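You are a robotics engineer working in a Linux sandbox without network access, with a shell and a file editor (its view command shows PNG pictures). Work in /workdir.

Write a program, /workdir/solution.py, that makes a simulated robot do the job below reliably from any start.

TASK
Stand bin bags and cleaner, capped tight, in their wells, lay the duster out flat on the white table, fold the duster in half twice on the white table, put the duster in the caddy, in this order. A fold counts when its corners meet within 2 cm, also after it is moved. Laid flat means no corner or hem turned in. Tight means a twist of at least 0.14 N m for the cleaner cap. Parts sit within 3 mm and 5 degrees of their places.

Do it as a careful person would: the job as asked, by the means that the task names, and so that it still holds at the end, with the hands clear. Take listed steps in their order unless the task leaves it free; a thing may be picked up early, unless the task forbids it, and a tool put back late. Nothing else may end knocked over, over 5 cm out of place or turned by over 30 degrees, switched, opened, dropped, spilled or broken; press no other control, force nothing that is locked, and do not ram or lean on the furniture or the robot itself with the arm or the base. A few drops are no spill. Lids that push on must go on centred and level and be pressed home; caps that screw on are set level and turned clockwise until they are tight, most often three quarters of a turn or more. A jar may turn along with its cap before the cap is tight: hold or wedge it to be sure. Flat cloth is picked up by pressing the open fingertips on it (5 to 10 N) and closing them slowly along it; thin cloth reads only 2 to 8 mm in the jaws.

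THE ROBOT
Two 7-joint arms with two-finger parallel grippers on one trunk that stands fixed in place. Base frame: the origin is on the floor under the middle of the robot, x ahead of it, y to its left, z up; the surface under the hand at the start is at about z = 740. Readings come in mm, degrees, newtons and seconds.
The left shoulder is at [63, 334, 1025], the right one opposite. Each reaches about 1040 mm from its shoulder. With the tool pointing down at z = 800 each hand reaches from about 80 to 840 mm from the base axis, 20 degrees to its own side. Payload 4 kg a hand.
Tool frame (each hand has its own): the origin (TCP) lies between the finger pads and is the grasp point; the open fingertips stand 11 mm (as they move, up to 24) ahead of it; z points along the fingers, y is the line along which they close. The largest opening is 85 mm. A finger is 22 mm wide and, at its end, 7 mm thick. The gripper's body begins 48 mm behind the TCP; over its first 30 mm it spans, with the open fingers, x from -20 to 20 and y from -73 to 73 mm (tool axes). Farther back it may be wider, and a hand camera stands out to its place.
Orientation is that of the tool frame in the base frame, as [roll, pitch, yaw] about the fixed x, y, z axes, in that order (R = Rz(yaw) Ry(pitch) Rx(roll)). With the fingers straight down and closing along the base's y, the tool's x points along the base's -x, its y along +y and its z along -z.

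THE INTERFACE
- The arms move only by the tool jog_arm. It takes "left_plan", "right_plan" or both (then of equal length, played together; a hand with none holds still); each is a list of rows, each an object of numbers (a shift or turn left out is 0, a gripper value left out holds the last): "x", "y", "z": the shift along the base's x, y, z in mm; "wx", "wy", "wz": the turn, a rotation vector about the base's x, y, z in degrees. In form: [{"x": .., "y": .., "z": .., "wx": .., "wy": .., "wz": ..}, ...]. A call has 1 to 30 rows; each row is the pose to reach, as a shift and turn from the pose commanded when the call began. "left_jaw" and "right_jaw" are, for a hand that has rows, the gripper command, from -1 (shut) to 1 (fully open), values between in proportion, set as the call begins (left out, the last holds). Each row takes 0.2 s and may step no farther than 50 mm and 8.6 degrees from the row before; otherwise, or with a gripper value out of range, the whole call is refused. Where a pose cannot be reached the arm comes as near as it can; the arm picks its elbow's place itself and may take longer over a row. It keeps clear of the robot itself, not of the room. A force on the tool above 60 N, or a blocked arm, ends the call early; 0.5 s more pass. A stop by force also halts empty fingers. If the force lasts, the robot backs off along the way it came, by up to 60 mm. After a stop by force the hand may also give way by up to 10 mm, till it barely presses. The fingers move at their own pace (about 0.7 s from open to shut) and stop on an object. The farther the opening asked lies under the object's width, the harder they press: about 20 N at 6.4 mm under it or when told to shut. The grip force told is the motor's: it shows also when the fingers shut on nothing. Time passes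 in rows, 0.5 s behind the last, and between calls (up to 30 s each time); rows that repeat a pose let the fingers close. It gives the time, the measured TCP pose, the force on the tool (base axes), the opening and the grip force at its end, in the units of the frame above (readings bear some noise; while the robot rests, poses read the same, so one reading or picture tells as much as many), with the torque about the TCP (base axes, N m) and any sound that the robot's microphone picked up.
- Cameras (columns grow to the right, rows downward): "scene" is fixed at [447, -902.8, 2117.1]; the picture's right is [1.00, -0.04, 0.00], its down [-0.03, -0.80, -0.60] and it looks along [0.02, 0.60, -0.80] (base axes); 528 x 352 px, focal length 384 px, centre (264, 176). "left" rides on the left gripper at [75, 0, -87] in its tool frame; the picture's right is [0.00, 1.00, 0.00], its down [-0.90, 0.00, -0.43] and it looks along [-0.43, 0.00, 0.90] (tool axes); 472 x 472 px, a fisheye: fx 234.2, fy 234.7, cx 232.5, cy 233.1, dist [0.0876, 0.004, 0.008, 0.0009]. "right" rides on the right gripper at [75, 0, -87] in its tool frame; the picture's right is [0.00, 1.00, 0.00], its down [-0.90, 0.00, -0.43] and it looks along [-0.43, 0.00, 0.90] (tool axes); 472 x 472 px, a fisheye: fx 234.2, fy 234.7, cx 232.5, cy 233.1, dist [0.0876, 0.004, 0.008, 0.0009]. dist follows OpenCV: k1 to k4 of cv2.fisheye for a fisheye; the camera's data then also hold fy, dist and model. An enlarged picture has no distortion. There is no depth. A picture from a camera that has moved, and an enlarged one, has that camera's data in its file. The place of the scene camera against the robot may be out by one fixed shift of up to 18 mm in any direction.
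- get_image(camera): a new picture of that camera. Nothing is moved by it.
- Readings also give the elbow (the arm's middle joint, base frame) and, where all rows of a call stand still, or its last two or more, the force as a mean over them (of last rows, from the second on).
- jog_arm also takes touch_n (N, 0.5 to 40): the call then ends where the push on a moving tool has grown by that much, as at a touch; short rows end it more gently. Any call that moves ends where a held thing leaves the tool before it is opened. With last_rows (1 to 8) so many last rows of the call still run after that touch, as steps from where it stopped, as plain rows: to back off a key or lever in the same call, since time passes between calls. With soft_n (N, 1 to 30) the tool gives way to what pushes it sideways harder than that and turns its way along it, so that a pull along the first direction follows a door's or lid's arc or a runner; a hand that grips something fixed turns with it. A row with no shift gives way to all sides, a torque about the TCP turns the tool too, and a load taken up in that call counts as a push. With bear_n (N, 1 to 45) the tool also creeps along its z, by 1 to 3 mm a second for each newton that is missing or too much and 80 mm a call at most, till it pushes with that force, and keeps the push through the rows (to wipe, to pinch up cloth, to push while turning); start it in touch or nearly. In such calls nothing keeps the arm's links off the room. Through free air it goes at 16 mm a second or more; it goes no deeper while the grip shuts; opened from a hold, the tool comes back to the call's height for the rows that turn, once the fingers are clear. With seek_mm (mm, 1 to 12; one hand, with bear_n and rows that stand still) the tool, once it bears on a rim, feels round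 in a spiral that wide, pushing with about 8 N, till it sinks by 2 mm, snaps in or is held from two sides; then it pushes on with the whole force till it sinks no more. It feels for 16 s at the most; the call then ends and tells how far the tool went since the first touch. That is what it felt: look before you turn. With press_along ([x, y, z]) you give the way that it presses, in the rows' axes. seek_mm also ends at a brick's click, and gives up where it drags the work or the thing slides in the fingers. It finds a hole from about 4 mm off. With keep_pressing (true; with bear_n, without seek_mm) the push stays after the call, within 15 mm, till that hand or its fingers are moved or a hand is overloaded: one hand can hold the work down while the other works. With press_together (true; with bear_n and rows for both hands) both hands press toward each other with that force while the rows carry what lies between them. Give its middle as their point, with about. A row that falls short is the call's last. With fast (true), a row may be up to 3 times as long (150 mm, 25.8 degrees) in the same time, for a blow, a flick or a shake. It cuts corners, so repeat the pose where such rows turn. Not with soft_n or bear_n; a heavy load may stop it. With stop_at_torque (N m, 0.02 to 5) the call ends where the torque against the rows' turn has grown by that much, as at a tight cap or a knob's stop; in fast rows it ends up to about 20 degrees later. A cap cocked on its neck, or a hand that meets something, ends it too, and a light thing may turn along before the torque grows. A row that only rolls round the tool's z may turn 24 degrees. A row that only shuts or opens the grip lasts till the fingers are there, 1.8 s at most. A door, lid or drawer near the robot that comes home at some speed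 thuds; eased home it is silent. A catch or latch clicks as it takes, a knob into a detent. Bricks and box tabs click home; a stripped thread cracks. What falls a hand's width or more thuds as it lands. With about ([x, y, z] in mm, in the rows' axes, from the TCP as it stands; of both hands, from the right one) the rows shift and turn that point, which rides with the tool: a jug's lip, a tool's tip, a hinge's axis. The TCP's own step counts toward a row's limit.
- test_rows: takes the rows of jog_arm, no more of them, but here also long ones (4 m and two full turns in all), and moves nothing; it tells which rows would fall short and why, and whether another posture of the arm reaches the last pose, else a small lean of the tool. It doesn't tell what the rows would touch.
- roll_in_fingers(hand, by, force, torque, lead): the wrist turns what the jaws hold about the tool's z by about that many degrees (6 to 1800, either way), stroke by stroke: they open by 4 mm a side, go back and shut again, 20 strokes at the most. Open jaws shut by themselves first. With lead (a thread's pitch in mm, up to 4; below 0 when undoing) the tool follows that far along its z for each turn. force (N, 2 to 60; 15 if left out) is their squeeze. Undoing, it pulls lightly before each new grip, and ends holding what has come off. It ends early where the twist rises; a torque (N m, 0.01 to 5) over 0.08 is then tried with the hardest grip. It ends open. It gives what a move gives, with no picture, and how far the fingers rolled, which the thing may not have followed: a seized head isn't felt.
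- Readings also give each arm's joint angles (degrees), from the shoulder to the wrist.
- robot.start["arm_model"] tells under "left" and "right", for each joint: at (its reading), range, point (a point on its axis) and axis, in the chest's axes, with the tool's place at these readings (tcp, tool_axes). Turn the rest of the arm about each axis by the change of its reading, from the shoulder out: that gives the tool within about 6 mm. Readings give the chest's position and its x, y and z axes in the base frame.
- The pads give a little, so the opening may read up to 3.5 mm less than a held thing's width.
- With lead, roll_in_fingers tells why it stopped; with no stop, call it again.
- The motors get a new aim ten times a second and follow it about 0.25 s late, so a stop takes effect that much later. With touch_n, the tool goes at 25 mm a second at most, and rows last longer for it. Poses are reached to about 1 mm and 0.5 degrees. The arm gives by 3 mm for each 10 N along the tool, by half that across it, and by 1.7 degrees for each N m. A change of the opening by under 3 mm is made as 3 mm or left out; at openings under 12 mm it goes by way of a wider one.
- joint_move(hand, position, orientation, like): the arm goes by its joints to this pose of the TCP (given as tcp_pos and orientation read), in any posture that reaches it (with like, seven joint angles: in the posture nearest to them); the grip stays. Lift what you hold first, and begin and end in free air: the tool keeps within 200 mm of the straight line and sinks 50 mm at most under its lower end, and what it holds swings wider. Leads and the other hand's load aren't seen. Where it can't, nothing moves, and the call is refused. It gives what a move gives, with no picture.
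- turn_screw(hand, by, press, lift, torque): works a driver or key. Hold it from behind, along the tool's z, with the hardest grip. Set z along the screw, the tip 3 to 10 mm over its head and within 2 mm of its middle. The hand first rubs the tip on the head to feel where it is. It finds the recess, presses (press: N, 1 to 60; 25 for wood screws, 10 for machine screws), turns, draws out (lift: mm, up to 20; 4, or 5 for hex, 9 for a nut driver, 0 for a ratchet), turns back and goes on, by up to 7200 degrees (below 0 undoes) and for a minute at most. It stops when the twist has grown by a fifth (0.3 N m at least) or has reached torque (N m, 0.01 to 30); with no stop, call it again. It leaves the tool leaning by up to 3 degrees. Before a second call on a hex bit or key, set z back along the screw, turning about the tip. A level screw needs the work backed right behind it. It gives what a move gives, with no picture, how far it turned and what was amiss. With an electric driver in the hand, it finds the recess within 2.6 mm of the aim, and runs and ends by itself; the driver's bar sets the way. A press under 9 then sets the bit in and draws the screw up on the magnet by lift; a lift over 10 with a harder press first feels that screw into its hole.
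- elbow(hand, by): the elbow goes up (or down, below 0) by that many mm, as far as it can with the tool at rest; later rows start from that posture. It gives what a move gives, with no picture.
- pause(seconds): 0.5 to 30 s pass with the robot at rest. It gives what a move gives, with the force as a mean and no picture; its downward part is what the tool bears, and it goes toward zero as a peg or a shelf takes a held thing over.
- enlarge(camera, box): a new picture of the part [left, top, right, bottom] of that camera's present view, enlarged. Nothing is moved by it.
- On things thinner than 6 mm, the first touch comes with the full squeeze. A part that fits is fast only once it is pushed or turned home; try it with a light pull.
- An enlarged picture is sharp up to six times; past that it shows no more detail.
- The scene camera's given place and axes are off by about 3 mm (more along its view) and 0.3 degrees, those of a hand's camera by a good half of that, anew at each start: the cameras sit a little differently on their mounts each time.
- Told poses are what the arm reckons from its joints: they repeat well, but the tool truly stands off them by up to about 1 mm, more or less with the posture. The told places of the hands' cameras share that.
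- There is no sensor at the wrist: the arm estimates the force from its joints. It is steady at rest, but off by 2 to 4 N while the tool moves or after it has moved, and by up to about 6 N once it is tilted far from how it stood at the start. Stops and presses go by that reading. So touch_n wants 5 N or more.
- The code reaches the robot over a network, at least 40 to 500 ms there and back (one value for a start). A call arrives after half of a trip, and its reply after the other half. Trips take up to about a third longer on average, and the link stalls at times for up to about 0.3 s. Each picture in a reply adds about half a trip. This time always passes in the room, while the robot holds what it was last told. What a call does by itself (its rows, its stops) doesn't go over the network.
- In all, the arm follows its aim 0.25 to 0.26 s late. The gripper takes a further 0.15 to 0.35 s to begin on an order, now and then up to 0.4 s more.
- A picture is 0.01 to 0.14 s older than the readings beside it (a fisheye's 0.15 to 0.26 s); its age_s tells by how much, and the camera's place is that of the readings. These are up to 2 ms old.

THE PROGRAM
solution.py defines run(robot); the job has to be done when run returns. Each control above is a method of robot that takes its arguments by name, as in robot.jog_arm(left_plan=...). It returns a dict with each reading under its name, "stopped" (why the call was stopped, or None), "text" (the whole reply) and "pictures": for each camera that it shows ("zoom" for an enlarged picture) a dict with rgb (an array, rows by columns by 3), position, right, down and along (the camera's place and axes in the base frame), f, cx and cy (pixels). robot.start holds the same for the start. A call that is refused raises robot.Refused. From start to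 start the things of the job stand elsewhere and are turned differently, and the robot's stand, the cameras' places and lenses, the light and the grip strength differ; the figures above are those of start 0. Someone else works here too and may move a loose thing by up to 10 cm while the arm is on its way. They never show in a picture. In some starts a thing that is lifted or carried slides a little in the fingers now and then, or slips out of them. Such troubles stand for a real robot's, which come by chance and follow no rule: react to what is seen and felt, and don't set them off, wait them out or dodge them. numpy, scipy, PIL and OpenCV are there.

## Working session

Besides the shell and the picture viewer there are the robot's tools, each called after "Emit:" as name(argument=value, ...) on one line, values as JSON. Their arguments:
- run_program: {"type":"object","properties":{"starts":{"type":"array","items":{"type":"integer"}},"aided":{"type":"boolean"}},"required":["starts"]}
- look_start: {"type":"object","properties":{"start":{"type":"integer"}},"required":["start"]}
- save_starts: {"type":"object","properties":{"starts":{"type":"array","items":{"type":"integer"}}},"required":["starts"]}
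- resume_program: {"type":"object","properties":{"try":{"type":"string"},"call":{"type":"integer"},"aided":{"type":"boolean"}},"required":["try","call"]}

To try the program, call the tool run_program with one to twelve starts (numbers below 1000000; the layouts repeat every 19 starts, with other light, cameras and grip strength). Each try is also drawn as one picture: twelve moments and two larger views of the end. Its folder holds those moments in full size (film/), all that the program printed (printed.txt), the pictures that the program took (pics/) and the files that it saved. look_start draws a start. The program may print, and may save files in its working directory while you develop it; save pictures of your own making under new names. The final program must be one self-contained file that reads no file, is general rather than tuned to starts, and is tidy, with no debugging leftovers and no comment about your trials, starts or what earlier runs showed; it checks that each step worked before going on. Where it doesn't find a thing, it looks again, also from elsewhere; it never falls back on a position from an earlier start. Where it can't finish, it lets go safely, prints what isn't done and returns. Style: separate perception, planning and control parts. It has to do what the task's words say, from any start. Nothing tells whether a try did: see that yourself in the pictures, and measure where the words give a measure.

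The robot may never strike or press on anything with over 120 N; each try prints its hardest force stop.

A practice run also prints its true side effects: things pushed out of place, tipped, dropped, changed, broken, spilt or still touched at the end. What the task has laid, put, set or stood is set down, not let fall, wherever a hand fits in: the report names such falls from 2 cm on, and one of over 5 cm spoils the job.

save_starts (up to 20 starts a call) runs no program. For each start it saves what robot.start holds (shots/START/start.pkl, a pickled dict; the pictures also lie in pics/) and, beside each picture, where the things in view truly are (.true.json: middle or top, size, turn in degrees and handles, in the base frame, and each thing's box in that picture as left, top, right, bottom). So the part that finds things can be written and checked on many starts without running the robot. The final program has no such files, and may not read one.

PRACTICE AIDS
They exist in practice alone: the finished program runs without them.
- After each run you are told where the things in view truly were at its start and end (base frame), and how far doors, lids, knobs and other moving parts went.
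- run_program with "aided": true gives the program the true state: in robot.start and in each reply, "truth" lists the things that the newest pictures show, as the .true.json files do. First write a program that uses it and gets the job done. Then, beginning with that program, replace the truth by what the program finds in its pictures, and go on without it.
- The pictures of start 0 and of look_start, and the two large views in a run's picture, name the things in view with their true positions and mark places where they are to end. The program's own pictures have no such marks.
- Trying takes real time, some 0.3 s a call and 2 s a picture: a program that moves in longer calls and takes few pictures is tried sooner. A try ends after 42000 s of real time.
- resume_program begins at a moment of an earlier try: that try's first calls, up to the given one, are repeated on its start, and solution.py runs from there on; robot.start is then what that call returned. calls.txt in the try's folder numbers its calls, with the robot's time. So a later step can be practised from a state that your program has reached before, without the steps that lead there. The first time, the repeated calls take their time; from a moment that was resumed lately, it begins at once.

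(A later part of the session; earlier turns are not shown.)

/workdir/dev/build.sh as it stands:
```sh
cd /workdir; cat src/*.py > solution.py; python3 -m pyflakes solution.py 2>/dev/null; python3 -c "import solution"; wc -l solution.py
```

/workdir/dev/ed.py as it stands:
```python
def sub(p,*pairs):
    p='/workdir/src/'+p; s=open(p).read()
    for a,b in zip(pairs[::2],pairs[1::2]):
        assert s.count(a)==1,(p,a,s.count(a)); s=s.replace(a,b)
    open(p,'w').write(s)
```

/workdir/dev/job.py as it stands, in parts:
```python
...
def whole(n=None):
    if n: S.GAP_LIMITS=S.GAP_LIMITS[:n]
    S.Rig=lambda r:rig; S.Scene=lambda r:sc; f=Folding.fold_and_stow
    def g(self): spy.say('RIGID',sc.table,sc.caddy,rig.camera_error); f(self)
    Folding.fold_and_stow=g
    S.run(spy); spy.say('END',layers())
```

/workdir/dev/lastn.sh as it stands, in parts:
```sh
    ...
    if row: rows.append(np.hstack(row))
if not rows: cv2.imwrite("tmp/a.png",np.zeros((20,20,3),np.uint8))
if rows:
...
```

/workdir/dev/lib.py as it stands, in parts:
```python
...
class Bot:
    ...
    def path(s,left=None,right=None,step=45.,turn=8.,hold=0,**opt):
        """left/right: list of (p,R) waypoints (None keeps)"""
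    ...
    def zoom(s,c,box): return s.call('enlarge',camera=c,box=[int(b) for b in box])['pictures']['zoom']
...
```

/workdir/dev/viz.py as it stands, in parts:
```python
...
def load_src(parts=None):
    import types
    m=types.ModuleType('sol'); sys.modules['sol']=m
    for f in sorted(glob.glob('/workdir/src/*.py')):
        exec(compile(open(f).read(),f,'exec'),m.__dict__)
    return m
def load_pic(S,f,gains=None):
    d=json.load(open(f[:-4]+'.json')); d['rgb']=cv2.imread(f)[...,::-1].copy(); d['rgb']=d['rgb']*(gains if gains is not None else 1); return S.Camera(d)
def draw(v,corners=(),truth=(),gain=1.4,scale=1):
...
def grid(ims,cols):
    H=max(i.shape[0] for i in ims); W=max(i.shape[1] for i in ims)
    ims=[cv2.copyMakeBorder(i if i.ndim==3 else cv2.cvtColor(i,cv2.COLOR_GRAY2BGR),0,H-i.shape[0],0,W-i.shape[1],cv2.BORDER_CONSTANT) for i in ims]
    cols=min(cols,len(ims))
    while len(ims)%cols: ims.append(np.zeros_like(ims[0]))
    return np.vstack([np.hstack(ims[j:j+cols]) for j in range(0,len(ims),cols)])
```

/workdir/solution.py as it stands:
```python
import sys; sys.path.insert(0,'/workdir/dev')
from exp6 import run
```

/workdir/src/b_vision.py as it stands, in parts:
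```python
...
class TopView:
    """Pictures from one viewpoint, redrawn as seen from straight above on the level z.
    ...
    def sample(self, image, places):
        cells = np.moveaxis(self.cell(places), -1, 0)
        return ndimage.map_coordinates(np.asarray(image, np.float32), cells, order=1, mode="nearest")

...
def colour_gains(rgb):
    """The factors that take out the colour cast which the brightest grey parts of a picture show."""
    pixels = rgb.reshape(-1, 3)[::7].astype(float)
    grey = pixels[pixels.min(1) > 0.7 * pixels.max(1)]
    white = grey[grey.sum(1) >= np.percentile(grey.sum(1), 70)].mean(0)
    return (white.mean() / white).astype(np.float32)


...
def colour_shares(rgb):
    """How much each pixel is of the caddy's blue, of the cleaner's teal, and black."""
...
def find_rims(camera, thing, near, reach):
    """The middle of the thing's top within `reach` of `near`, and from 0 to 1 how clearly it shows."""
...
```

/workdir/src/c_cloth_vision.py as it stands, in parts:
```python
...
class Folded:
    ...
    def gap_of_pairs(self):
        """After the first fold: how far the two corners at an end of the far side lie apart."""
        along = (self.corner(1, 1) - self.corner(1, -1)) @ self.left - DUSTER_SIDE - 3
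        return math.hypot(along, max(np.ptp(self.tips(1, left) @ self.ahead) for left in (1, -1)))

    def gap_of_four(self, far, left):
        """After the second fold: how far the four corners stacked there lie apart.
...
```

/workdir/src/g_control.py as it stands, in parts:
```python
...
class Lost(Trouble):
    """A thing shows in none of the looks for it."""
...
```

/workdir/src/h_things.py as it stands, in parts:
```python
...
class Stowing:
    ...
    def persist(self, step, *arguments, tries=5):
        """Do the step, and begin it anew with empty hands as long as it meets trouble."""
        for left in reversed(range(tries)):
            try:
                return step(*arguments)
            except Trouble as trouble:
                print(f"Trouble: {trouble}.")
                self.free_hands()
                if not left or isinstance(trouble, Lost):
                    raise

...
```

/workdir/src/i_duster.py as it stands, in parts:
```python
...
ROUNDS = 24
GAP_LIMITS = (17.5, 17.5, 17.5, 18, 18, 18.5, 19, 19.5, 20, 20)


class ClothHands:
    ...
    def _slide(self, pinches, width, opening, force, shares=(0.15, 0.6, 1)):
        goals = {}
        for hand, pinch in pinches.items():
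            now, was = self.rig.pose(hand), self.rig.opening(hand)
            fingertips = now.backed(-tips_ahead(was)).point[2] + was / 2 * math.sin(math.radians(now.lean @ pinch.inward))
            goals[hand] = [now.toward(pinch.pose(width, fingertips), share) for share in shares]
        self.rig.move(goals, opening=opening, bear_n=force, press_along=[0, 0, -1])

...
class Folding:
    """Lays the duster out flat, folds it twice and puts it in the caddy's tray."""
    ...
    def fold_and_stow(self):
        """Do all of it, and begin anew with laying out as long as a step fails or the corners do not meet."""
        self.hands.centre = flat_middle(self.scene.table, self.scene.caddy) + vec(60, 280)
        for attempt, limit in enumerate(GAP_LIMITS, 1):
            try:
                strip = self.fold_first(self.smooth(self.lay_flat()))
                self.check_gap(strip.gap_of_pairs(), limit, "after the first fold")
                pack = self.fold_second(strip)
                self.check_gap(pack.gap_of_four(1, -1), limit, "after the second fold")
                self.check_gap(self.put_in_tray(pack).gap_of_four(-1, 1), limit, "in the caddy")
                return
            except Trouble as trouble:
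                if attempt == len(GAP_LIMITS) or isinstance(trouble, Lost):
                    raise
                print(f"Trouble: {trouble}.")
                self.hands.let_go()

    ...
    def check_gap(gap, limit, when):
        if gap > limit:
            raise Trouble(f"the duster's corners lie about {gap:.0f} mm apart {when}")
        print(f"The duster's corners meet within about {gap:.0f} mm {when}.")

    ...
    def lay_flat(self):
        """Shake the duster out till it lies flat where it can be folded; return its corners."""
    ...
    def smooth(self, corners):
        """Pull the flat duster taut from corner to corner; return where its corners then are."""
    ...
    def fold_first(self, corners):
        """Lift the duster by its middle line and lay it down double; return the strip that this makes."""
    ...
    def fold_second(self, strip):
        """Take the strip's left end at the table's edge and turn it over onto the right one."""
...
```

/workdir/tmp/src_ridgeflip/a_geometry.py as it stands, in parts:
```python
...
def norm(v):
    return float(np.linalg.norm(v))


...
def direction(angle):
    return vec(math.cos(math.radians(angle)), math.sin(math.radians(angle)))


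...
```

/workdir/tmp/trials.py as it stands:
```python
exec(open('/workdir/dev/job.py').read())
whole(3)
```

```bash
cd /workdir; for d in 084_start42 084_start54 088_start57 088_start61 088_start67; do echo == $d; grep -m1 -A21 "smooth pred" runs/$d/log.txt | grep -E "jog|smooth" | sed -E 's/ j=\[[^]]*\]//g; s/ tz=[^ ]*//g; s/ f=\[[^]]*\]//g; s/ g=[^ ]*//g; s/ open=.*//; s/press_along=\[0, 0, -1\]//; s/jog_arm//; s/(left|right)_jaw=[^ ]* //g; s/\.[0-9]([],])/\1/g' | cut -c1-210 | sed -n '1p;7,12p;17p'; done
```

```text
== 084_start42
[348 t=590 r=795] smooth pred a 16 b 23 diag 397 425 sides [288, 295, 294, 286] top 10
    c354 t=603.9  bear_n=7  |l n=3 p=[549,206,767] o=5.1 |r n=3 p=[558,-58,767] o=5.4 # [[421,224,747],[432,-74,744],[690,-78,743],[674,219,743]]
    c355 t=604.9   |l n=2 p=[551,208,774] o=5.1 |r n=2 p=[561,-60,775] o=5.1 # [[422,224,747],[433,-74,744],[691,-77,744],[675,219,743]]
    c356 t=611.7   |l n=30 p=[449,248,774] o=4.8 |r n=30 p=[449,-16,773] o=5.1 # [[588,266,744],[587,-30,746],[578,-41,751],[590,255,749]]
    c357 t=613.4   |l n=5 p=[449,248,775] o=4.8 |r n=5 p=[449,-16,774] o=5.1 # [[577,265,744],[575,-31,745],[566,-42,749],[579,254,749]]
    c358 t=614.8  bear_n=5  |l n=4 p=[449,248,771] o=4.8 |r n=4 p=[449,-15,770] o=5.1 # [[577,265,744],[575,-31,745],[567,-42,749],[579,254,749]]
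    c359 t=616.5  bear_n=5  |l n=3 p=[441,248,771] o=20.7 |r n=3 p=[442,-15,770] o=21.8 # [[578,266,744],[578,-30,745],[570,-40,749],[580,254,749]]
    c364 t=623.2  |l n=3 p=[425,249,959] o=85.3 # [[576,267,744],[578,-30,744],[570,-41,749],[578,255,749]]
== 084_start54
[365 t=638 r=813] smooth pred a 18 b 26 diag 393 425 sides [286, 294, 293, 285] top 16
    c371 t=652.0  bear_n=7  |l n=3 p=[562,160,767] o=6.5 |r n=3 p=[583,-105,767] o=4.4 # [[459,-126,744],[712,-119,750],[687,177,743],[435,168,743]]
    c372 t=653.1   |l n=2 p=[565,162,774] o=6.0 |r n=2 p=[586,-106,775] o=4.1 # [[458,-126,744],[713,-119,749],[687,177,743],[435,168,743]]
    c373 t=660.2   |l n=30 p=[447,197,774] o=4.1 |r n=30 p=[447,-67,773] o=4.1 # [[583,-81,747],[572,-93,758],[585,203,749],[582,215,745]]
    c374 t=661.7   |l n=4 p=[447,197,774] o=4.1 |r n=4 p=[447,-67,773] o=4.1 # [[575,-81,747],[564,-92,757],[577,204,749],[574,216,744]]
    c375 t=663.2  bear_n=5  |l n=4 p=[447,197,772] o=4.1 |r n=4 p=[447,-67,771] o=4.1 # [[576,-81,747],[564,-92,757],[577,204,749],[574,216,744]]
    c376 t=664.9  bear_n=5  |l n=3 p=[439,197,770] o=21.2 |r n=3 p=[440,-67,770] o=21.2 # [[577,-82,745],[566,-93,756],[577,204,749],[575,216,744]]
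    c381 t=671.9  |l n=3 p=[422,197,960] o=85.2 # [[575,-81,746],[564,-93,757],[574,204,749],[572,216,744]]
== 088_start57
[403 t=675 r=1159] smooth pred a 18 b 23 diag 393 422 sides [288, 291, 293, 282] top 13
    c409 t=688.6  bear_n=7  |l n=3 p=[520,256,767] o=17.5 |r n=3 p=[521,-9,766] o=18.0 # [[653,264,750],[391,279,753],[390,-17,743],[655,-34,743]]
    c410 t=694.6  bear_n=7  |l n=3 p=[520,256,767] o=7.7 |r n=3 p=[521,-11,766] o=4.3 # [[646,266,750],[398,277,754],[396,-19,743],[648,-33,743]]
    c411 t=696.1   |l n=2 p=[522,257,776] o=4.1 |r n=2 p=[524,-13,773] o=4.3 # [[646,265,750],[397,276,754],[396,-20,743],[648,-33,743]]
    c412 t=703.0   |l n=30 p=[433,299,773] o=4.1 |r n=30 p=[433,31,773] o=4.3 # [[565,310,759],[569,316,743],[571,20,749],[565,14,753]]
    c413 t=704.8   |l n=5 p=[433,298,774] o=4.1 |r n=5 p=[433,32,774] o=4.3 # [[554,310,759],[558,315,743],[559,20,748],[554,14,752]]
    c414 t=706.2  bear_n=5  |l n=4 p=[433,298,769] o=4.1 |r n=4 p=[433,32,771] o=4.3 # [[554,310,759],[558,315,743],[559,20,748],[554,14,752]]
    c419 t=713.8  bear_n=5  |l n=3 p=[410,298,766] o=49.9 |r n=3 p=[411,32,765] o=50.4 # [[556,310,759],[560,315,743],[562,20,748],[557,14,752]]
== 088_start61
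[491 t=962 r=1387] smooth pred a 15 b 20 diag 402 427 sides [291, 297, 295, 290] top 9
    c497 t=978.6  bear_n=7  |l n=3 p=[557,228,767] o=18.9 |r n=3 p=[560,-39,767] o=18.1 # [[420,248,743],[426,-51,745],[698,-59,743],[689,238,743]]
    c498 t=981.2  bear_n=7  |l n=3 p=[556,228,767] o=4.8 |r n=3 p=[560,-40,767] o=5.2 # [[426,247,743],[433,-52,746],[689,-58,743],[682,239,743]]
    c499 t=982.4   |l n=2 p=[559,229,775] o=4.8 |r n=2 p=[562,-41,775] o=4.8 # [[429,247,743],[432,-51,746],[689,-58,743],[683,238,743]]
    c500 t=989.5   |l n=30 p=[449,249,774] o=4.4 |r n=30 p=[448,-18,773] o=4.8 # [[582,269,746],[586,-28,743],[588,-38,746],[588,258,746]]
    c501 t=991.2   |l n=4 p=[449,249,774] o=4.4 |r n=4 p=[449,-18,774] o=4.4 # [[574,268,747],[578,-28,743],[580,-38,746],[580,257,746]]
    c502 t=992.8  bear_n=5  |l n=4 p=[449,249,772] o=4.4 |r n=4 p=[449,-18,770] o=4.4 # [[573,268,747],[578,-28,743],[580,-38,746],[579,257,746]]
    c507 t=1001.6   |l n=2 p=[424,249,779] o=50.0 |r n=2 p=[426,-18,778] o=50.4 # [[572,269,746],[578,-28,743],[579,-37,746],[578,258,746]]
== 088_start67
[277 t=489 r=577] smooth pred a 14 b 18 diag 402 425 sides [289, 294, 293, 292] top 10
    c283 t=502.2  bear_n=7  |l n=3 p=[426,99,767] o=17.6 |r n=3 p=[451,-168,767] o=17.2 # [[589,-175,745],[560,121,743],[290,107,743],[323,-189,743]]
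    c284 t=503.9  bear_n=7  |l n=3 p=[425,100,767] o=6.0 |r n=3 p=[451,-168,767] o=4.4 # [[582,-174,745],[551,121,743],[297,107,743],[328,-190,743]]
    c285 t=505.5   |l n=2 p=[428,102,776] o=4.4 |r n=2 p=[453,-168,776] o=4.4 # [[581,-174,745],[553,121,743],[298,107,743],[327,-189,743]]
    c286 t=512.2   |l n=30 p=[434,150,774] o=4.0 |r n=30 p=[433,-118,773] o=4.4 # [[570,-138,753],[573,159,751],[570,168,748],[569,-129,746]]
    c287 t=513.7   |l n=4 p=[434,150,774] o=4.0 |r n=4 p=[434,-118,773] o=4.4 # [[561,-139,753],[565,158,752],[563,167,749],[560,-130,746]]
    c288 t=515.2  bear_n=5  |l n=4 p=[434,150,773] o=4.0 |r n=4 p=[434,-118,770] o=4.4 # [[561,-139,753],[565,158,751],[563,167,749],[560,-130,746]]
    c293 t=522.9   |l n=2 p=[410,150,780] o=50.4 |r n=2 p=[409,-118,778] o=50.0 # [[560,-139,753],[564,158,751],[561,167,748],[559,-130,746]]
```

```bash
cd /workdir; python3 - <<'E'
import sys; sys.path.insert(0,'dev')
from ed import sub
sub('i_duster.py',
'GAP_LIMITS = (17.5, 17.5, 17.5, 18, 18, 18.5, 19, 19.5, 20, 20)\n','ATTEMPTS = 10\nMOST_GAP = 20.0\n',
'''        """Do all of it, and begin anew with laying out as long as a step fails or the corners do not meet."""
''','''        """Do all of it, and begin anew with laying out as long as a step fails or the corners do not meet.

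        Early attempts must keep a margin for what the pictures cannot show; the last one is stowed in any case.
        """
''',
'''        for attempt, limit in enumerate(GAP_LIMITS, 1):
            try:
                strip = self.fold_first(self.smooth(self.lay_flat()))
                self.check_gap(strip.gap_of_pairs(), limit, "after the first fold")
                pack = self.fold_second(strip)
                self.check_gap(pack.gap_of_four(1, -1), limit, "after the second fold")
''','''        for left in reversed(range(ATTEMPTS)):
            limit = MOST_GAP - left / 5
            try:
                strip = self.fold_first(self.smooth(self.lay_flat()))
                if left:
                    self.check_gap(strip.gap_of_pairs(), limit, "after the first fold")
                pack = self.fold_second(strip)
                if left:
                    self.check_gap(pack.gap_of_four(1, -1), limit, "after the second fold")
''',
'if attempt == len(GAP_LIMITS) or isinstance','if not left or isinstance')
p='dev/job.py'; s=open(p).read()
s=s.replace("    if n: S.GAP_LIMITS=S.GAP_LIMITS[:n]\n","""    lay=Folding.lay_flat; count=[0]
    def limited(self):
        count[0]+=1
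        if n and count[0]>n: raise Lost('enough')
        return lay(self)
    Folding.lay_flat=limited
""")
open(p,'w').write(s)
E
sh dev/build.sh
```

```text
2119 solution.py
```

Emit:
run_program(starts=[100,101,102,103,104,105,106,107,108,109,110,111])

```text
start 100: the program ran to its end; ended at 1110 s after 661 calls; force stops 0; side effects: none; picture: runs/089_start100/film.png
truly, at the start (base frame, mm): cleaner bottle middle [438.0, -538.0, 810.0], turned -85.0 degrees; bin bag roll middle [459.0, -314.0, 800.0], turned -133.0 degrees; cleaner cap middle [410.0, -116.0, 750.0], turned -6.0 degrees; duster middle [589.0, 292.0, 761.0], its own corners [[483.0, 233.0, 760.0], [598.0, 205.0, 748.0], [610.0, 256.0, 786.0], [594.0, 445.0, 743.0]], 31% lying open; white table top [640.0, -60.0, 740.0], turned -90.0 degrees; caddy top [620.0, -330.0, 744.0], turned -90.0 degrees; caddy middle [620.0, -370.0, 762.0], turned -90.0 degrees
truly, at the end (base frame, mm): cleaner bottle middle [671.0, -482.0, 814.0], turned 170.0 degrees; bin bag roll middle [564.0, -482.0, 804.0], turned 138.0 degrees; cleaner cap middle [671.0, -482.0, 881.0], turned -141.0 degrees; duster middle [622.0, -334.0, 759.0], its own corners [[556.0, -272.0, 766.0], [564.0, -267.0, 747.0], [562.0, -257.0, 752.0], [558.0, -258.0, 764.0]], 26% lying open; white table top [640.0, -60.0, 740.0], turned -90.0 degrees; caddy top [620.0, -330.0, 744.0], turned -90.0 degrees; caddy middle [620.0, -370.0, 762.0], turned -90.0 degrees
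Done: find the things.
Done: stand the bin bags in their well.
Done: cap the cleaner tight.
Done: stand the cleaner in its well.
Trouble: the duster is not between the fingers.
The duster's corners meet within about 12 mm after the first fold.
The duster's corners meet within about 17 mm after the second fold.
The duster's corners meet within about 16 mm in the caddy.
Done: lay the duster out, fold it twice and put it in the caddy.
Done: see that bin bags and cleaner still stand in their wells.

start 101: the program ran to its end; ended at 1629 s after 850 calls; force stops 0; side effects: none; picture: runs/089_start101/film.png
truly, at the start (base frame, mm): cleaner bottle middle [465.0, -279.0, 810.0], turned -141.0 degrees; bin bag roll middle [503.0, -60.0, 800.0], turned 11.0 degrees; cleaner cap middle [614.0, -504.0, 750.0], turned 117.0 degrees; duster middle [602.0, 275.0, 761.0], its own corners [[485.0, 328.0, 746.0], [567.0, 188.0, 746.0], [575.0, 216.0, 805.0], [674.0, 410.0, 745.0]], 32% lying open; white table top [690.0, 40.0, 740.0], turned -90.0 degrees; caddy top [670.0, -230.0, 744.0], turned -90.0 degrees; caddy middle [670.0, -270.0, 762.0], turned -90.0 degrees
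truly, at the end (base frame, mm): cleaner bottle middle [720.0, -382.0, 814.0], turned 99.0 degrees; bin bag roll middle [615.0, -381.0, 804.0], turned -110.0 degrees; cleaner cap middle [720.0, -382.0, 881.0], turned 57.0 degrees; duster middle [670.0, -230.0, 760.0], its own corners [[609.0, -162.0, 766.0], [614.0, -163.0, 747.0], [618.0, -150.0, 748.0], [610.0, -156.0, 760.0]], 25% lying open; white table top [690.0, 40.0, 740.0], turned -90.0 degrees; caddy top [670.0, -230.0, 744.0], turned -90.0 degrees; caddy middle [670.0, -270.0, 762.0], turned -90.0 degrees
Done: find the things.
Done: stand the bin bags in their well.
Done: cap the cleaner tight.
Done: stand the cleaner in its well.
The duster's corners meet within about 11 mm after the first fold.
The duster's corners meet within about 11 mm after the second fold.
The duster's corners meet within about 11 mm in the caddy.
Done: lay the duster out, fold it twice and put it in the caddy.
Done: see that bin bags and cleaner still stand in their wells.

start 102: the program ran to its end; ended at 768 s after 433 calls; force stops 0; side effects: none; picture: runs/089_start102/film.png
truly, at the start (base frame, mm): cleaner bottle middle [335.0, -418.0, 810.0], turned -114.0 degrees; bin bag roll middle [322.0, -544.0, 800.0], turned -122.0 degrees; cleaner cap middle [288.0, -191.0, 750.0], turned 10.0 degrees; duster middle [534.0, 286.0, 759.0], its own corners [[409.0, 329.0, 746.0], [502.0, 195.0, 746.0], [526.0, 220.0, 791.0], [599.0, 426.0, 743.0]], 33% lying open; white table top [540.0, -60.0, 740.0], turned -90.0 degrees; caddy top [520.0, -330.0, 744.0], turned -90.0 degrees; caddy middle [520.0, -370.0, 762.0], turned -90.0 degrees
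truly, at the end (base frame, mm): cleaner bottle middle [570.0, -482.0, 814.0], turned 123.0 degrees; bin bag roll middle [465.0, -482.0, 804.0], turned -166.0 degrees; cleaner cap middle [570.0, -482.0, 881.0], turned -173.0 degrees; duster middle [520.0, -332.0, 760.0], its own corners [[458.0, -269.0, 766.0], [458.0, -266.0, 747.0], [465.0, -257.0, 747.0], [465.0, -257.0, 765.0]], 26% lying open; white table top [540.0, -60.0, 740.0], turned -90.0 degrees; caddy top [520.0, -330.0, 744.0], turned -90.0 degrees; caddy middle [520.0, -370.0, 762.0], turned -90.0 degrees
Done: find the things.
Done: stand the bin bags in their well.
Done: cap the cleaner tight.
Done: stand the cleaner in its well.
The duster's corners meet within about 7 mm after the first fold.
The duster's corners meet within about 12 mm after the second fold.
The duster's corners meet within about 17 mm in the caddy.
Done: lay the duster out, fold it twice and put it in the caddy.
Done: see that bin bags and cleaner still stand in their wells.

start 103: the program ran to its end; ended at 2502 s after 1442 calls; force stops 0; side effects: none; picture: runs/089_start103/film.png
truly, at the start (base frame, mm): cleaner bottle middle [283.0, -24.0, 810.0], turned -94.0 degrees; bin bag roll middle [290.0, -178.0, 800.0], turned 156.0 degrees; cleaner cap middle [294.0, -351.0, 750.0], turned 98.0 degrees; duster middle [404.0, 339.0, 761.0], its own corners [[302.0, 273.0, 759.0], [417.0, 252.0, 749.0], [422.0, 303.0, 792.0], [407.0, 491.0, 743.0]], 31% lying open; white table top [490.0, 40.0, 740.0], turned -90.0 degrees; caddy top [470.0, -230.0, 744.0], turned -90.0 degrees; caddy middle [470.0, -270.0, 762.0], turned -90.0 degrees
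truly, at the end (base frame, mm): cleaner bottle middle [520.0, -382.0, 814.0], turned 125.0 degrees; bin bag roll middle [415.0, -382.0, 804.0], turned 36.0 degrees; cleaner cap middle [520.0, -382.0, 881.0], turned -60.0 degrees; duster middle [474.0, -228.0, 759.0], its own corners [[414.0, -149.0, 751.0], [407.0, -159.0, 758.0], [405.0, -166.0, 764.0], [415.0, -163.0, 747.0]], 26% lying open; white table top [490.0, 40.0, 740.0], turned -90.0 degrees; caddy top [470.0, -230.0, 744.0], turned -90.0 degrees; caddy middle [470.0, -270.0, 762.0], turned -90.0 degrees; order thirteen bag middle [610.0, -700.0, 868.0], turned -87.0 degrees; rag middle [420.0, -729.0, 752.0], its own corners [[375.0, -664.0, 743.0], [370.0, -675.0, 749.0], [348.0, -680.0, 743.0], [362.0, -669.0, 758.0]], 31% lying open
truly, parts that move: door lever turns from 0 (shut) to 40 (open) degrees: -0 at the start, -0 to -0 on the way, -0 at the end
Done: find the things.
Done: stand the bin bags in their well.
Done: cap the cleaner tight.
Done: stand the cleaner in its well.
The duster's corners meet within about 15 mm after the first fold.
The duster's corners meet within about 12 mm after the second fold.
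Trouble: the duster's corners lie about 22 mm apart in the caddy.
The duster's corners meet within about 7 mm after the first fold.
Trouble: the duster's corners lie about 20 mm apart after the second fold.
The duster's corners meet within about 13 mm after the first fold.
The duster's corners meet within about 8 mm after the second fold.
The duster's corners meet within about 18 mm in the caddy.
Done: lay the duster out, fold it twice and put it in the caddy.
Done: see that bin bags and cleaner still stand in their wells.

start 104: the program ran to its end; ended at 3061 s after 1437 calls; force stops 0; side effects: none; picture: runs/089_start104/film.png
truly, at the start (base frame, mm): cleaner bottle middle [403.0, -579.0, 810.0], turned 79.0 degrees; bin bag roll middle [461.0, -120.0, 800.0], turned 59.0 degrees; cleaner cap middle [396.0, -468.0, 750.0], turned 100.0 degrees; duster middle [528.0, 334.0, 760.0], its own corners [[417.0, 393.0, 757.0], [498.0, 238.0, 746.0], [514.0, 267.0, 793.0], [601.0, 467.0, 743.0]], 33% lying open; white table top [590.0, -60.0, 740.0], turned -90.0 degrees; caddy top [570.0, -330.0, 744.0], turned -90.0 degrees; caddy middle [570.0, -370.0, 762.0], turned -90.0 degrees
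truly, at the end (base frame, mm): cleaner bottle middle [621.0, -482.0, 814.0], turned -42.0 degrees; bin bag roll middle [516.0, -482.0, 804.0], turned -61.0 degrees; cleaner cap middle [621.0, -482.0, 881.0], turned 10.0 degrees; duster middle [573.0, -330.0, 761.0], its own corners [[519.0, -255.0, 772.0], [511.0, -263.0, 747.0], [520.0, -250.0, 747.0], [526.0, -253.0, 764.0]], 26% lying open; white table top [590.0, -60.0, 740.0], turned -90.0 degrees; caddy top [570.0, -330.0, 744.0], turned -90.0 degrees; caddy middle [570.0, -370.0, 762.0], turned -90.0 degrees
Done: find the things.
Done: stand the bin bags in their well.
Done: cap the cleaner tight.
Done: stand the cleaner in its well.
The duster's corners meet within about 10 mm after the first fold.
The duster's corners meet within about 10 mm after the second fold.
Trouble: the duster's corners lie about 18 mm apart in the caddy.
The duster's corners meet within about 9 mm after the first fold.
Trouble: the duster's corners lie about 22 mm apart after the second fold.
The duster's corners meet within about 10 mm after the first fold.
The duster's corners meet within about 11 mm after the second fold.
The duster's corners meet within about 10 mm in the caddy.
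Done: lay the duster out, fold it twice and put it in the caddy.
Done: see that bin bags and cleaner still stand in their wells.

start 105: the program ran to its end; ended at 808 s after 412 calls; force stops 0; side effects: none; picture: runs/089_start105/film.png
truly, at the start (base frame, mm): cleaner bottle middle [284.0, -452.0, 810.0], turned 132.0 degrees; bin bag roll middle [322.0, -329.0, 800.0], turned 83.0 degrees; cleaner cap middle [278.0, -383.0, 750.0], turned -91.0 degrees; duster middle [409.0, 298.0, 760.0], its own corners [[290.0, 342.0, 756.0], [389.0, 195.0, 745.0], [408.0, 231.0, 793.0], [471.0, 434.0, 743.0]], 33% lying open; white table top [490.0, -60.0, 740.0], turned -90.0 degrees; caddy top [470.0, -330.0, 744.0], turned -90.0 degrees; caddy middle [470.0, -370.0, 762.0], turned -90.0 degrees
truly, at the end (base frame, mm): cleaner bottle middle [521.0, -482.0, 814.0], turned 12.0 degrees; bin bag roll middle [415.0, -483.0, 804.0], turned -8.0 degrees; cleaner cap middle [521.0, -482.0, 881.0], turned 160.0 degrees; duster middle [472.0, -334.0, 759.0], its own corners [[412.0, -256.0, 753.0], [409.0, -262.0, 758.0], [409.0, -268.0, 766.0], [414.0, -266.0, 747.0]], 26% lying open; white table top [490.0, -60.0, 740.0], turned -90.0 degrees; caddy top [470.0, -330.0, 744.0], turned -90.0 degrees; caddy middle [470.0, -370.0, 762.0], turned -90.0 degrees; door lever middle [822.0, 662.0, 1021.0], turned to -0.0 degrees (shut 0.0, open 40.0)
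truly, parts that move: door lever turns from 0 (shut) to 40 (open) degrees: -0 at the start, -0 to -0 on the way, -0 at the end
Done: find the things.
Done: stand the bin bags in their well.
Done: cap the cleaner tight.
Done: stand the cleaner in its well.
The duster's corners meet within about 11 mm after the first fold.
The duster's corners meet within about 4 mm after the second fold.
The duster's corners meet within about 9 mm in the caddy.
Done: lay the duster out, fold it twice and put it in the caddy.
Done: see that bin bags and cleaner still stand in their wells.

start 106: the program ran to its end; ended at 288 s after 167 calls; force stops 0; side effects: none; picture: runs/089_start106/film.png
truly, at the start (base frame, mm): cleaner bottle middle [415.0, -430.0, 810.0], turned -95.0 degrees; bin bag roll middle [433.0, -127.0, 800.0], turned -112.0 degrees; cleaner cap middle [438.0, -348.0, 750.0], turned -4.0 degrees; duster middle [609.0, 323.0, 760.0], its own corners [[480.0, 370.0, 750.0], [571.0, 235.0, 746.0], [595.0, 259.0, 793.0], [688.0, 455.0, 743.0]], 34% lying open; white table top [640.0, -10.0, 740.0], turned -90.0 degrees; caddy top [620.0, -280.0, 744.0], turned -90.0 degrees; caddy middle [620.0, -320.0, 762.0], turned -90.0 degrees
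truly, at the end (base frame, mm): cleaner bottle middle [415.0, -430.0, 810.0], turned -95.0 degrees; bin bag roll middle [566.0, -433.0, 804.0], turned 128.0 degrees; cleaner cap middle [438.0, -348.0, 750.0], turned -4.0 degrees; duster middle [609.0, 323.0, 760.0], its own corners [[480.0, 370.0, 750.0], [571.0, 235.0, 746.0], [595.0, 259.0, 793.0], [688.0, 455.0, 743.0]], 34% lying open; white table top [640.0, -10.0, 740.0], turned -90.0 degrees; caddy top [620.0, -280.0, 744.0], turned -90.0 degrees; caddy middle [620.0, -320.0, 762.0], turned -90.0 degrees
Done: find the things.
Trouble: the bin bag roll is not seen upright in the small well.
Trouble: the bin bag roll was not found on the table.
Stopped, since the bin bag roll was not found on the table. Not done: stand the bin bags in their well; cap the cleaner tight; stand the cleaner in its well; lay the duster out, fold it twice and put it in the caddy; see that bin bags and cleaner still stand in their wells.

start 107: the program ran to its end; ended at 1118 s after 634 calls; force stops 0; side effects: none; picture: runs/089_start107/film.png
truly, at the start (base frame, mm): cleaner bottle middle [398.0, -344.0, 810.0], turned -108.0 degrees; bin bag roll middle [400.0, -181.0, 800.0], turned -63.0 degrees; cleaner cap middle [348.0, -14.0, 750.0], turned -37.0 degrees; duster middle [588.0, 366.0, 760.0], its own corners [[500.0, 450.0, 756.0], [539.0, 275.0, 745.0], [567.0, 303.0, 794.0], [682.0, 480.0, 743.0]], 34% lying open; white table top [590.0, 90.0, 740.0], turned -90.0 degrees; caddy top [570.0, -180.0, 744.0], turned -90.0 degrees; caddy middle [570.0, -220.0, 762.0], turned -90.0 degrees
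truly, at the end (base frame, mm): cleaner bottle middle [621.0, -332.0, 814.0], turned 117.0 degrees; bin bag roll middle [515.0, -333.0, 804.0], turned 177.0 degrees; cleaner cap middle [621.0, -332.0, 881.0], turned 127.0 degrees; duster middle [569.0, -182.0, 760.0], its own corners [[504.0, -114.0, 766.0], [512.0, -116.0, 747.0], [513.0, -105.0, 751.0], [504.0, -109.0, 759.0]], 26% lying open; white table top [590.0, 90.0, 740.0], turned -90.0 degrees; caddy top [570.0, -180.0, 744.0], turned -90.0 degrees; caddy middle [570.0, -220.0, 762.0], turned -90.0 degrees; rag middle [520.0, -679.0, 752.0], its own corners [[475.0, -614.0, 743.0], [470.0, -626.0, 749.0], [448.0, -631.0, 743.0], [462.0, -619.0, 758.0]], 31% lying open; order thirteen bag middle [710.0, -650.0, 868.0], turned -87.0 degrees
Done: find the things.
Done: stand the bin bags in their well.
Done: cap the cleaner tight.
Done: stand the cleaner in its well.
The duster's corners meet within about 12 mm after the first fold.
The duster's corners meet within about 11 mm after the second fold.
The duster's corners meet within about 8 mm in the caddy.
Done: lay the duster out, fold it twice and put it in the caddy.
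Done: see that bin bags and cleaner still stand in their wells.

start 108: the program ran to its end; ended at 855 s after 509 calls; force stops 0; side effects: none; picture: runs/089_start108/film.png
truly, at the start (base frame, mm): cleaner bottle middle [380.0, -536.0, 810.0], turned -110.0 degrees; bin bag roll middle [403.0, -364.0, 800.0], turned -36.0 degrees; cleaner cap middle [392.0, -240.0, 750.0], turned 41.0 degrees; duster middle [546.0, 266.0, 760.0], its own corners [[432.0, 217.0, 758.0], [543.0, 176.0, 748.0], [565.0, 231.0, 774.0], [572.0, 414.0, 743.0]], 32% lying open; white table top [590.0, -60.0, 740.0], turned -90.0 degrees; caddy top [570.0, -330.0, 744.0], turned -90.0 degrees; caddy middle [570.0, -370.0, 762.0], turned -90.0 degrees
truly, at the end (base frame, mm): cleaner bottle middle [619.0, -482.0, 814.0], turned 123.0 degrees; bin bag roll middle [514.0, -480.0, 804.0], turned -125.0 degrees; cleaner cap middle [619.0, -482.0, 881.0], turned -101.0 degrees; duster middle [566.0, -329.0, 759.0], its own corners [[505.0, -268.0, 768.0], [505.0, -261.0, 747.0], [507.0, -252.0, 750.0], [508.0, -255.0, 760.0]], 25% lying open; white table top [590.0, -60.0, 740.0], turned -90.0 degrees; caddy top [570.0, -329.0, 744.0], turned -90.0 degrees; caddy middle [570.0, -369.0, 762.0], turned -90.0 degrees
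Done: find the things.
Done: stand the bin bags in their well.
Trouble: the fingers did not close on the cleaner cap.
Done: cap the cleaner tight.
Done: stand the cleaner in its well.
The duster's corners meet within about 14 mm after the first fold.
The duster's corners meet within about 16 mm after the second fold.
The duster's corners meet within about 16 mm in the caddy.
Done: lay the duster out, fold it twice and put it in the caddy.
Done: see that bin bags and cleaner still stand in their wells.

start 109: the program ran to its end; ended at 1954 s after 1028 calls; force stops 0; side effects: none; picture: runs/089_start109/film.png
truly, at the start (base frame, mm): cleaner bottle middle [392.0, -381.0, 810.0], turned 66.0 degrees; bin bag roll middle [424.0, -174.0, 800.0], turned -152.0 degrees; cleaner cap middle [429.0, -498.0, 750.0], turned -145.0 degrees; duster middle [524.0, 255.0, 761.0], its own corners [[417.0, 196.0, 764.0], [533.0, 168.0, 749.0], [546.0, 228.0, 775.0], [533.0, 406.0, 743.0]], 32% lying open; white table top [640.0, -10.0, 740.0], turned -90.0 degrees; caddy top [620.0, -280.0, 744.0], turned -90.0 degrees; caddy middle [620.0, -320.0, 762.0], turned -90.0 degrees
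truly, at the end (base frame, mm): cleaner bottle middle [669.0, -432.0, 814.0], turned -59.0 degrees; bin bag roll middle [564.0, -432.0, 804.0], turned 88.0 degrees; cleaner cap middle [669.0, -432.0, 881.0], turned 119.0 degrees; duster middle [628.0, -281.0, 759.0], its own corners [[565.0, -203.0, 764.0], [560.0, -215.0, 775.0], [554.0, -220.0, 747.0], [566.0, -206.0, 749.0]], 27% lying open; white table top [640.0, -10.0, 740.0], turned -90.0 degrees; caddy top [620.0, -280.0, 744.0], turned -90.0 degrees; caddy middle [620.0, -320.0, 762.0], turned -90.0 degrees
Done: find the things.
Done: stand the bin bags in their well.
Done: cap the cleaner tight.
Done: stand the cleaner in its well.
Trouble: the duster is not between the fingers.
Trouble: the hands did not get over the duster.
The duster's corners meet within about 11 mm after the first fold.
Trouble: the duster's corners lie about 21 mm apart after the second fold.
Trouble: the hands did not get over the duster.
Trouble: the duster does not lie flat after smoothing.
The duster's corners meet within about 10 mm after the first fold.
The duster's corners meet within about 17 mm after the second fold.
The duster's corners meet within about 17 mm in the caddy.
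Done: lay the duster out, fold it twice and put it in the caddy.
Done: see that bin bags and cleaner still stand in their wells.

start 110: the program ran to its end; ended at 712 s after 402 calls; force stops 0; side effects: none; picture: runs/089_start110/film.png
truly, at the start (base frame, mm): cleaner bottle middle [534.0, -470.0, 810.0], turned 79.0 degrees; bin bag roll middle [508.0, -242.0, 800.0], turned 61.0 degrees; cleaner cap middle [518.0, -24.0, 750.0], turned -141.0 degrees; duster middle [636.0, 405.0, 761.0], its own corners [[525.0, 452.0, 751.0], [625.0, 305.0, 745.0], [634.0, 338.0, 803.0], [678.0, 548.0, 743.0]], 32% lying open; white table top [690.0, 40.0, 740.0], turned -90.0 degrees; caddy top [670.0, -230.0, 744.0], turned -90.0 degrees; caddy middle [670.0, -270.0, 762.0], turned -90.0 degrees
truly, at the end (base frame, mm): cleaner bottle middle [720.0, -382.0, 814.0], turned -28.0 degrees; bin bag roll middle [615.0, -382.0, 804.0], turned -45.0 degrees; cleaner cap middle [720.0, -382.0, 881.0], turned 85.0 degrees; duster middle [672.0, -232.0, 758.0], its own corners [[608.0, -172.0, 767.0], [607.0, -163.0, 747.0], [609.0, -153.0, 751.0], [609.0, -156.0, 765.0]], 26% lying open; white table top [690.0, 40.0, 740.0], turned -90.0 degrees; caddy top [670.0, -230.0, 744.0], turned -90.0 degrees; caddy middle [670.0, -270.0, 762.0], turned -90.0 degrees
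Done: find the things.
Done: stand the bin bags in their well.
Done: cap the cleaner tight.
Done: stand the cleaner in its well.
The duster's corners meet within about 14 mm after the first fold.
The duster's corners meet within about 14 mm after the second fold.
The duster's corners meet within about 18 mm in the caddy.
Done: lay the duster out, fold it twice and put it in the caddy.
Done: see that bin bags and cleaner still stand in their wells.

start 111: the program ran to its end; ended at 1921 s after 996 calls; force stops 0; side effects: none; picture: runs/089_start111/film.png
truly, at the start (base frame, mm): cleaner bottle middle [455.0, -404.0, 810.0], turned 114.0 degrees; bin bag roll middle [439.0, -482.0, 800.0], turned -100.0 degrees; cleaner cap middle [469.0, -298.0, 750.0], turned 47.0 degrees; duster middle [671.0, 268.0, 761.0], its own corners [[555.0, 311.0, 751.0], [660.0, 167.0, 745.0], [661.0, 194.0, 791.0], [730.0, 406.0, 743.0]], 32% lying open; white table top [690.0, -10.0, 740.0], turned -90.0 degrees; caddy top [670.0, -280.0, 744.0], turned -90.0 degrees; caddy middle [670.0, -320.0, 762.0], turned -90.0 degrees
truly, at the end (base frame, mm): cleaner bottle middle [721.0, -432.0, 814.0], turned -6.0 degrees; bin bag roll middle [616.0, -433.0, 804.0], turned 178.0 degrees; cleaner cap middle [721.0, -432.0, 881.0], turned -75.0 degrees; duster middle [670.0, -285.0, 759.0], its own corners [[609.0, -217.0, 768.0], [614.0, -215.0, 747.0], [612.0, -205.0, 750.0], [613.0, -208.0, 760.0]], 26% lying open; white table top [690.0, -10.0, 740.0], turned -90.0 degrees; caddy top [670.0, -280.0, 744.0], turned -90.0 degrees; caddy middle [670.0, -320.0, 762.0], turned -90.0 degrees
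Done: find the things.
Trouble: the bin bag roll is not between the fingers.
Trouble: the fingers did not close on the fallen bin bag roll.
Trouble: the bin bag roll is not between the fingers.
Trouble: the bin bag roll is not between the fingers.
Done: stand the bin bags in their well.
Done: cap the cleaner tight.
Done: stand the cleaner in its well.
Trouble: the hands did not get over the duster.
Trouble: the hands did not get over the duster.
Trouble: the hands did not get over the duster.
Trouble: the hands did not get over the duster.
Trouble: the hands did not get over the duster.
The duster's corners meet within about 7 mm after the first fold.
The duster's corners meet within about 7 mm after the second fold.
The duster's corners meet within about 12 mm in the caddy.
Done: lay the duster out, fold it twice and put it in the caddy.
Done: see that bin bags and cleaner still stand in their wells.
```

```bash
cd /workdir; cp solution.py tmp/fallback_089.py; sed -n 36,62p runs/089_start106/calls.txt | cut -c1-150; ls runs/089_start106/pics | head -60 | tr '\n' ' '
```

```text
36 67.9 s enlarge
37 70.8 s jog_arm
38 71.1 s enlarge
39 73.9 s jog_arm
40 74.3 s enlarge
41 81.4 s jog_arm
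42 81.8 s enlarge
43 83.8 s jog_arm
44 84.2 s enlarge
45 86.3 s jog_arm
46 86.6 s enlarge
47 90.6 s jog_arm
48 90.9 s enlarge
49 93.9 s jog_arm
50 94.2 s enlarge
51 98.6 s jog_arm
52 98.9 s enlarge
53 99.4 s enlarge
54 102.0 s jog_arm
55 102.4 s enlarge
56 102.9 s enlarge
57 105.5 s jog_arm
58 105.8 s enlarge
59 106.3 s enlarge
60 108.8 s jog_arm
61 109.1 s enlarge
62 109.6 s enlarge
000_left.json 000_left.png 000_right.json 000_right.png 000_scene.json 000_scene.png 006_left.json 006_left.png 010_right.json 010_right.png 011_zoom.json 011_zoom.png 014_zoom.json 014_zoom.png 016_zoom.json 016_zoom.png 019_zoom.json 019_zoom.png 021_zoom.json 021_zoom.png 024_zoom.json 024_zoom.png 025_zoom.json 025_zoom.png 027_zoom.json 027_zoom.png 028_zoom.json 028_zoom.png 031_zoom.json 031_zoom.png 032_zoom.json 032_zoom.png 034_zoom.json 034_zoom.png 035_zoom.json 035_zoom.png 038_zoom.json 038_zoom.png 040_zoom.json 040_zoom.png 043_zoom.json 043_zoom.png 045_zoom.json 045_zoom.png 048_zoom.json 048_zoom.png 050_zoom.json 050_zoom.png 053_zoom.json 053_zoom.png 055_zoom.json 055_zoom.png 057_zoom.json 057_zoom.png 060_zoom.json 060_zoom.png 063_zoom.json 063_zoom.png 065_zoom.json 065_zoom.png 
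```

```bash
cd /workdir; sed -n 62,100p runs/089_start106/calls.txt | tr '\n' ';'; python3 - <<'E'
import sys; sys.path.insert(0,'dev')
from viz import *
ims=[]
for f in sorted(glob.glob('runs/089_start106/pics/*zoom.png')):
    n=int(os.path.basename(f)[:3])
    if 36<n<112:
        im=cv2.imread(f); im=cv2.resize(im,(170,170)); cv2.putText(im,str(n),(4,14),0,0.5,(0,0,255),1); ims.append(im)
cv2.imwrite('tmp/a.png',grid(ims,8))
E
```

```text
62 109.6 s enlarge;63 114.8 s jog_arm;64 115.1 s enlarge;65 118.0 s jog_arm;66 118.3 s enlarge;67 121.0 s jog_arm;68 121.3 s enlarge;69 124.0 s jog_arm;70 124.3 s enlarge;71 132.1 s jog_arm;72 132.4 s enlarge;73 132.9 s enlarge;74 135.6 s jog_arm;75 135.9 s enlarge;76 136.4 s enlarge;77 138.8 s jog_arm;78 139.2 s enlarge;79 139.7 s enlarge;80 142.3 s jog_arm;81 142.6 s enlarge;82 143.2 s enlarge;83 148.1 s jog_arm;84 148.5 s enlarge;85 150.3 s jog_arm;86 150.7 s enlarge;87 153.3 s jog_arm;88 154.4 s jog_arm;89 157.5 s jog_arm;90 159.5 s jog_arm;91 164.4 s jog_arm;92 164.7 s enlarge;93 166.9 s jog_arm;94 168.0 s jog_arm;95 169.0 s jog_arm;96 170.1 s jog_arm;97 174.7 s jog_arm;98 176.2 s jog_arm;99 177.8 s jog_arm;100 179.6 s jog_arm;
```

View /workdir/tmp/a.png

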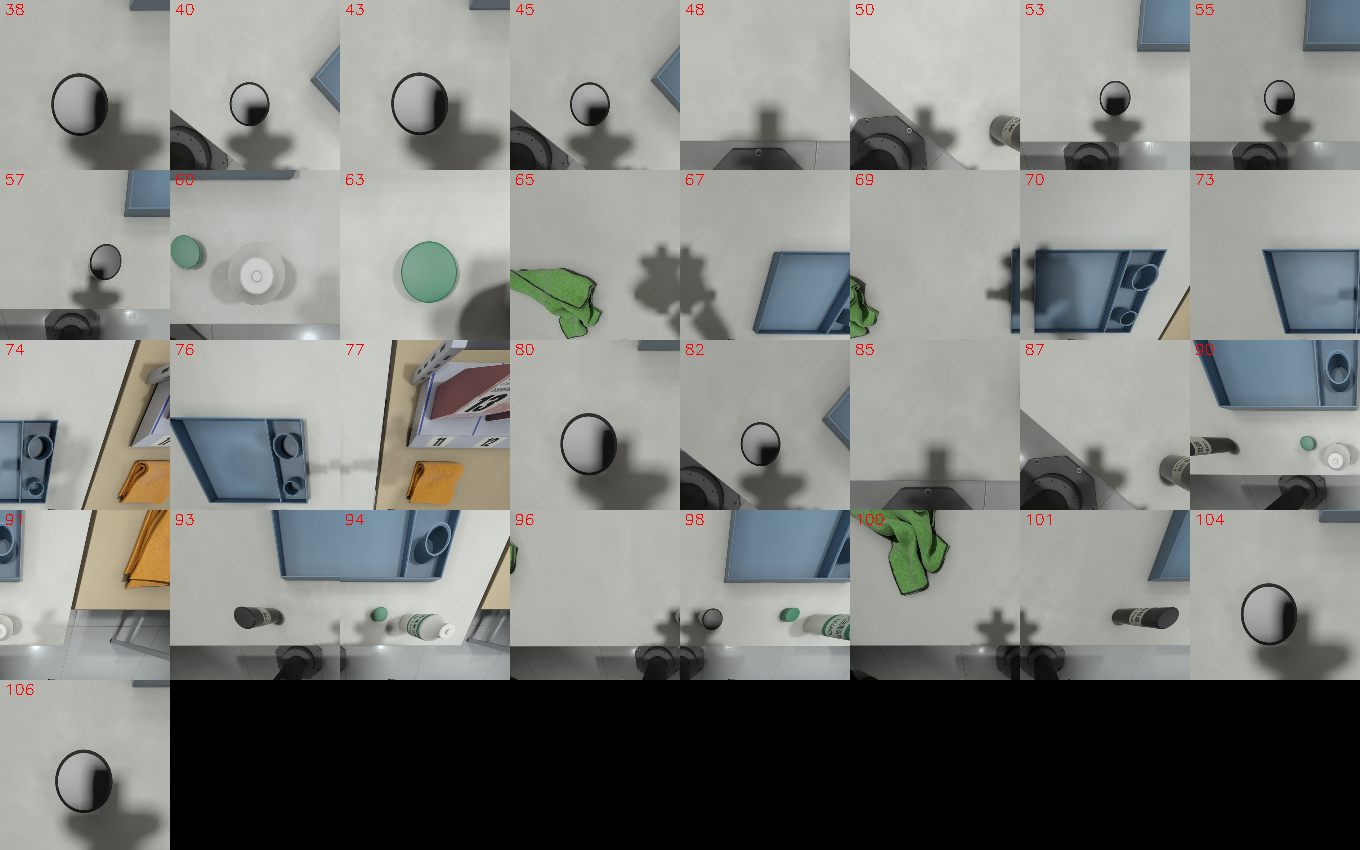

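```bash
cd /workdir; cat > tmp/an.py <<'E'
import sys; sys.path.insert(0,'dev')
from viz import *
S=load_src(); d='runs/089_start106/pics/'
g=S.colour_gains(cv2.imread(d+'010_right.png')[...,::-1]); ims=[]
for f in sorted(glob.glob(d+'*zoom.png')):
    c=load_pic(S,f,g)
    for near in (S.vec(433,-127,860),S.vec(566,-433,864)):
        if np.linalg.norm((c.position-near)[:2])<25 and abs(c.position[2]-near[2]-175)<15:
            top,cl=S.find_rims(c,S.ROLL,near,12); t2,c2=S.find_rims(c,S.replace(S.ROLL,top=''),near,12)
            v=S.TopView([c],top,26,near[2],0.25); b=S.colour_shares(v.rgb)['black']
            ring=lambda r:v.sample(b,top[:2]+np.array([S.direction(a) for a in range(0,360,10)])*r).mean()
            print(f[-12:-9],(top-near).round(1),round(cl,2),round(c2,2),[round(float(ring(r)),2) for r in np.arange(15,20,0.5)])
            ims.append(draw(v,gain=1))
cv2.imwrite('tmp/a.png',grid(ims,6))
E
python3 tmp/an.py
```

```text
038 [-4.4 -0.9  0. ] 0.45 0.45 [0.42, 0.56, 0.75, 0.9, 0.75, 0.58, 0.28, 0.27, 0.27, 0.27]
040 [-2.8 -2.4  0. ] 0.45 0.45 [0.63, 0.7, 0.62, 0.53, 0.52, 0.4, 0.29, 0.07, 0.06, 0.06]
043 [-4.8 -0.9  0. ] 0.45 0.45 [0.34, 0.54, 0.87, 1.0, 0.81, 0.46, 0.26, 0.27, 0.27, 0.28]
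045 [-2.6 -2.6  0. ] 0.45 0.45 [0.61, 0.68, 0.68, 0.55, 0.53, 0.4, 0.27, 0.07, 0.06, 0.06]
080 [-4.3 -1.   0. ] 0.43 0.43 [0.43, 0.58, 0.77, 0.91, 0.69, 0.57, 0.27, 0.28, 0.28, 0.28]
082 [-5.1 -4.4  0. ] 0.0 0.46 [0.44, 0.36, 0.33, 0.32, 0.34, 0.37, 0.41, 0.33, 0.23, 0.07]
104 [-5.6 -1.2  0. ] 0.51 0.51 [0.44, 0.52, 0.68, 0.9, 0.75, 0.61, 0.35, 0.27, 0.28, 0.28]
106 [-5.7 -1.5  0. ] 0.55 0.55 [0.43, 0.52, 0.6, 0.6, 0.75, 0.66, 0.53, 0.33, 0.27, 0.26]
125 [-4.7 -0.4  0. ] 0.0 0.52 [0.44, 0.29, 0.28, 0.26, 0.3, 0.41, 0.32, 0.23, 0.08, 0.0]
128 [-3.8 -1.1  0. ] 0.5 0.5 [0.01, 0.51, 1.0, 1.0, 0.6, 0.07, 0.0, 0.0, 0.0, 0.0]
130 [-5.  -0.5  0. ] 0.0 0.54 [0.44, 0.29, 0.28, 0.26, 0.27, 0.36, 0.34, 0.25, 0.14, 0.0]
137 [-4.9  4.   0. ] 0.0 0.54 [0.25, 0.21, 0.2, 0.19, 0.2, 0.23, 0.31, 0.29, 0.2, 0.12]
139 [-3.9 -2.3  0. ] 0.49 0.49 [0.39, 0.51, 0.51, 0.4, 0.49, 0.37, 0.23, 0.01, 0.01, 0.01]
141 [-4.8  3.9  0. ] 0.0 0.53 [0.28, 0.23, 0.21, 0.2, 0.21, 0.26, 0.34, 0.27, 0.21, 0.1]
```

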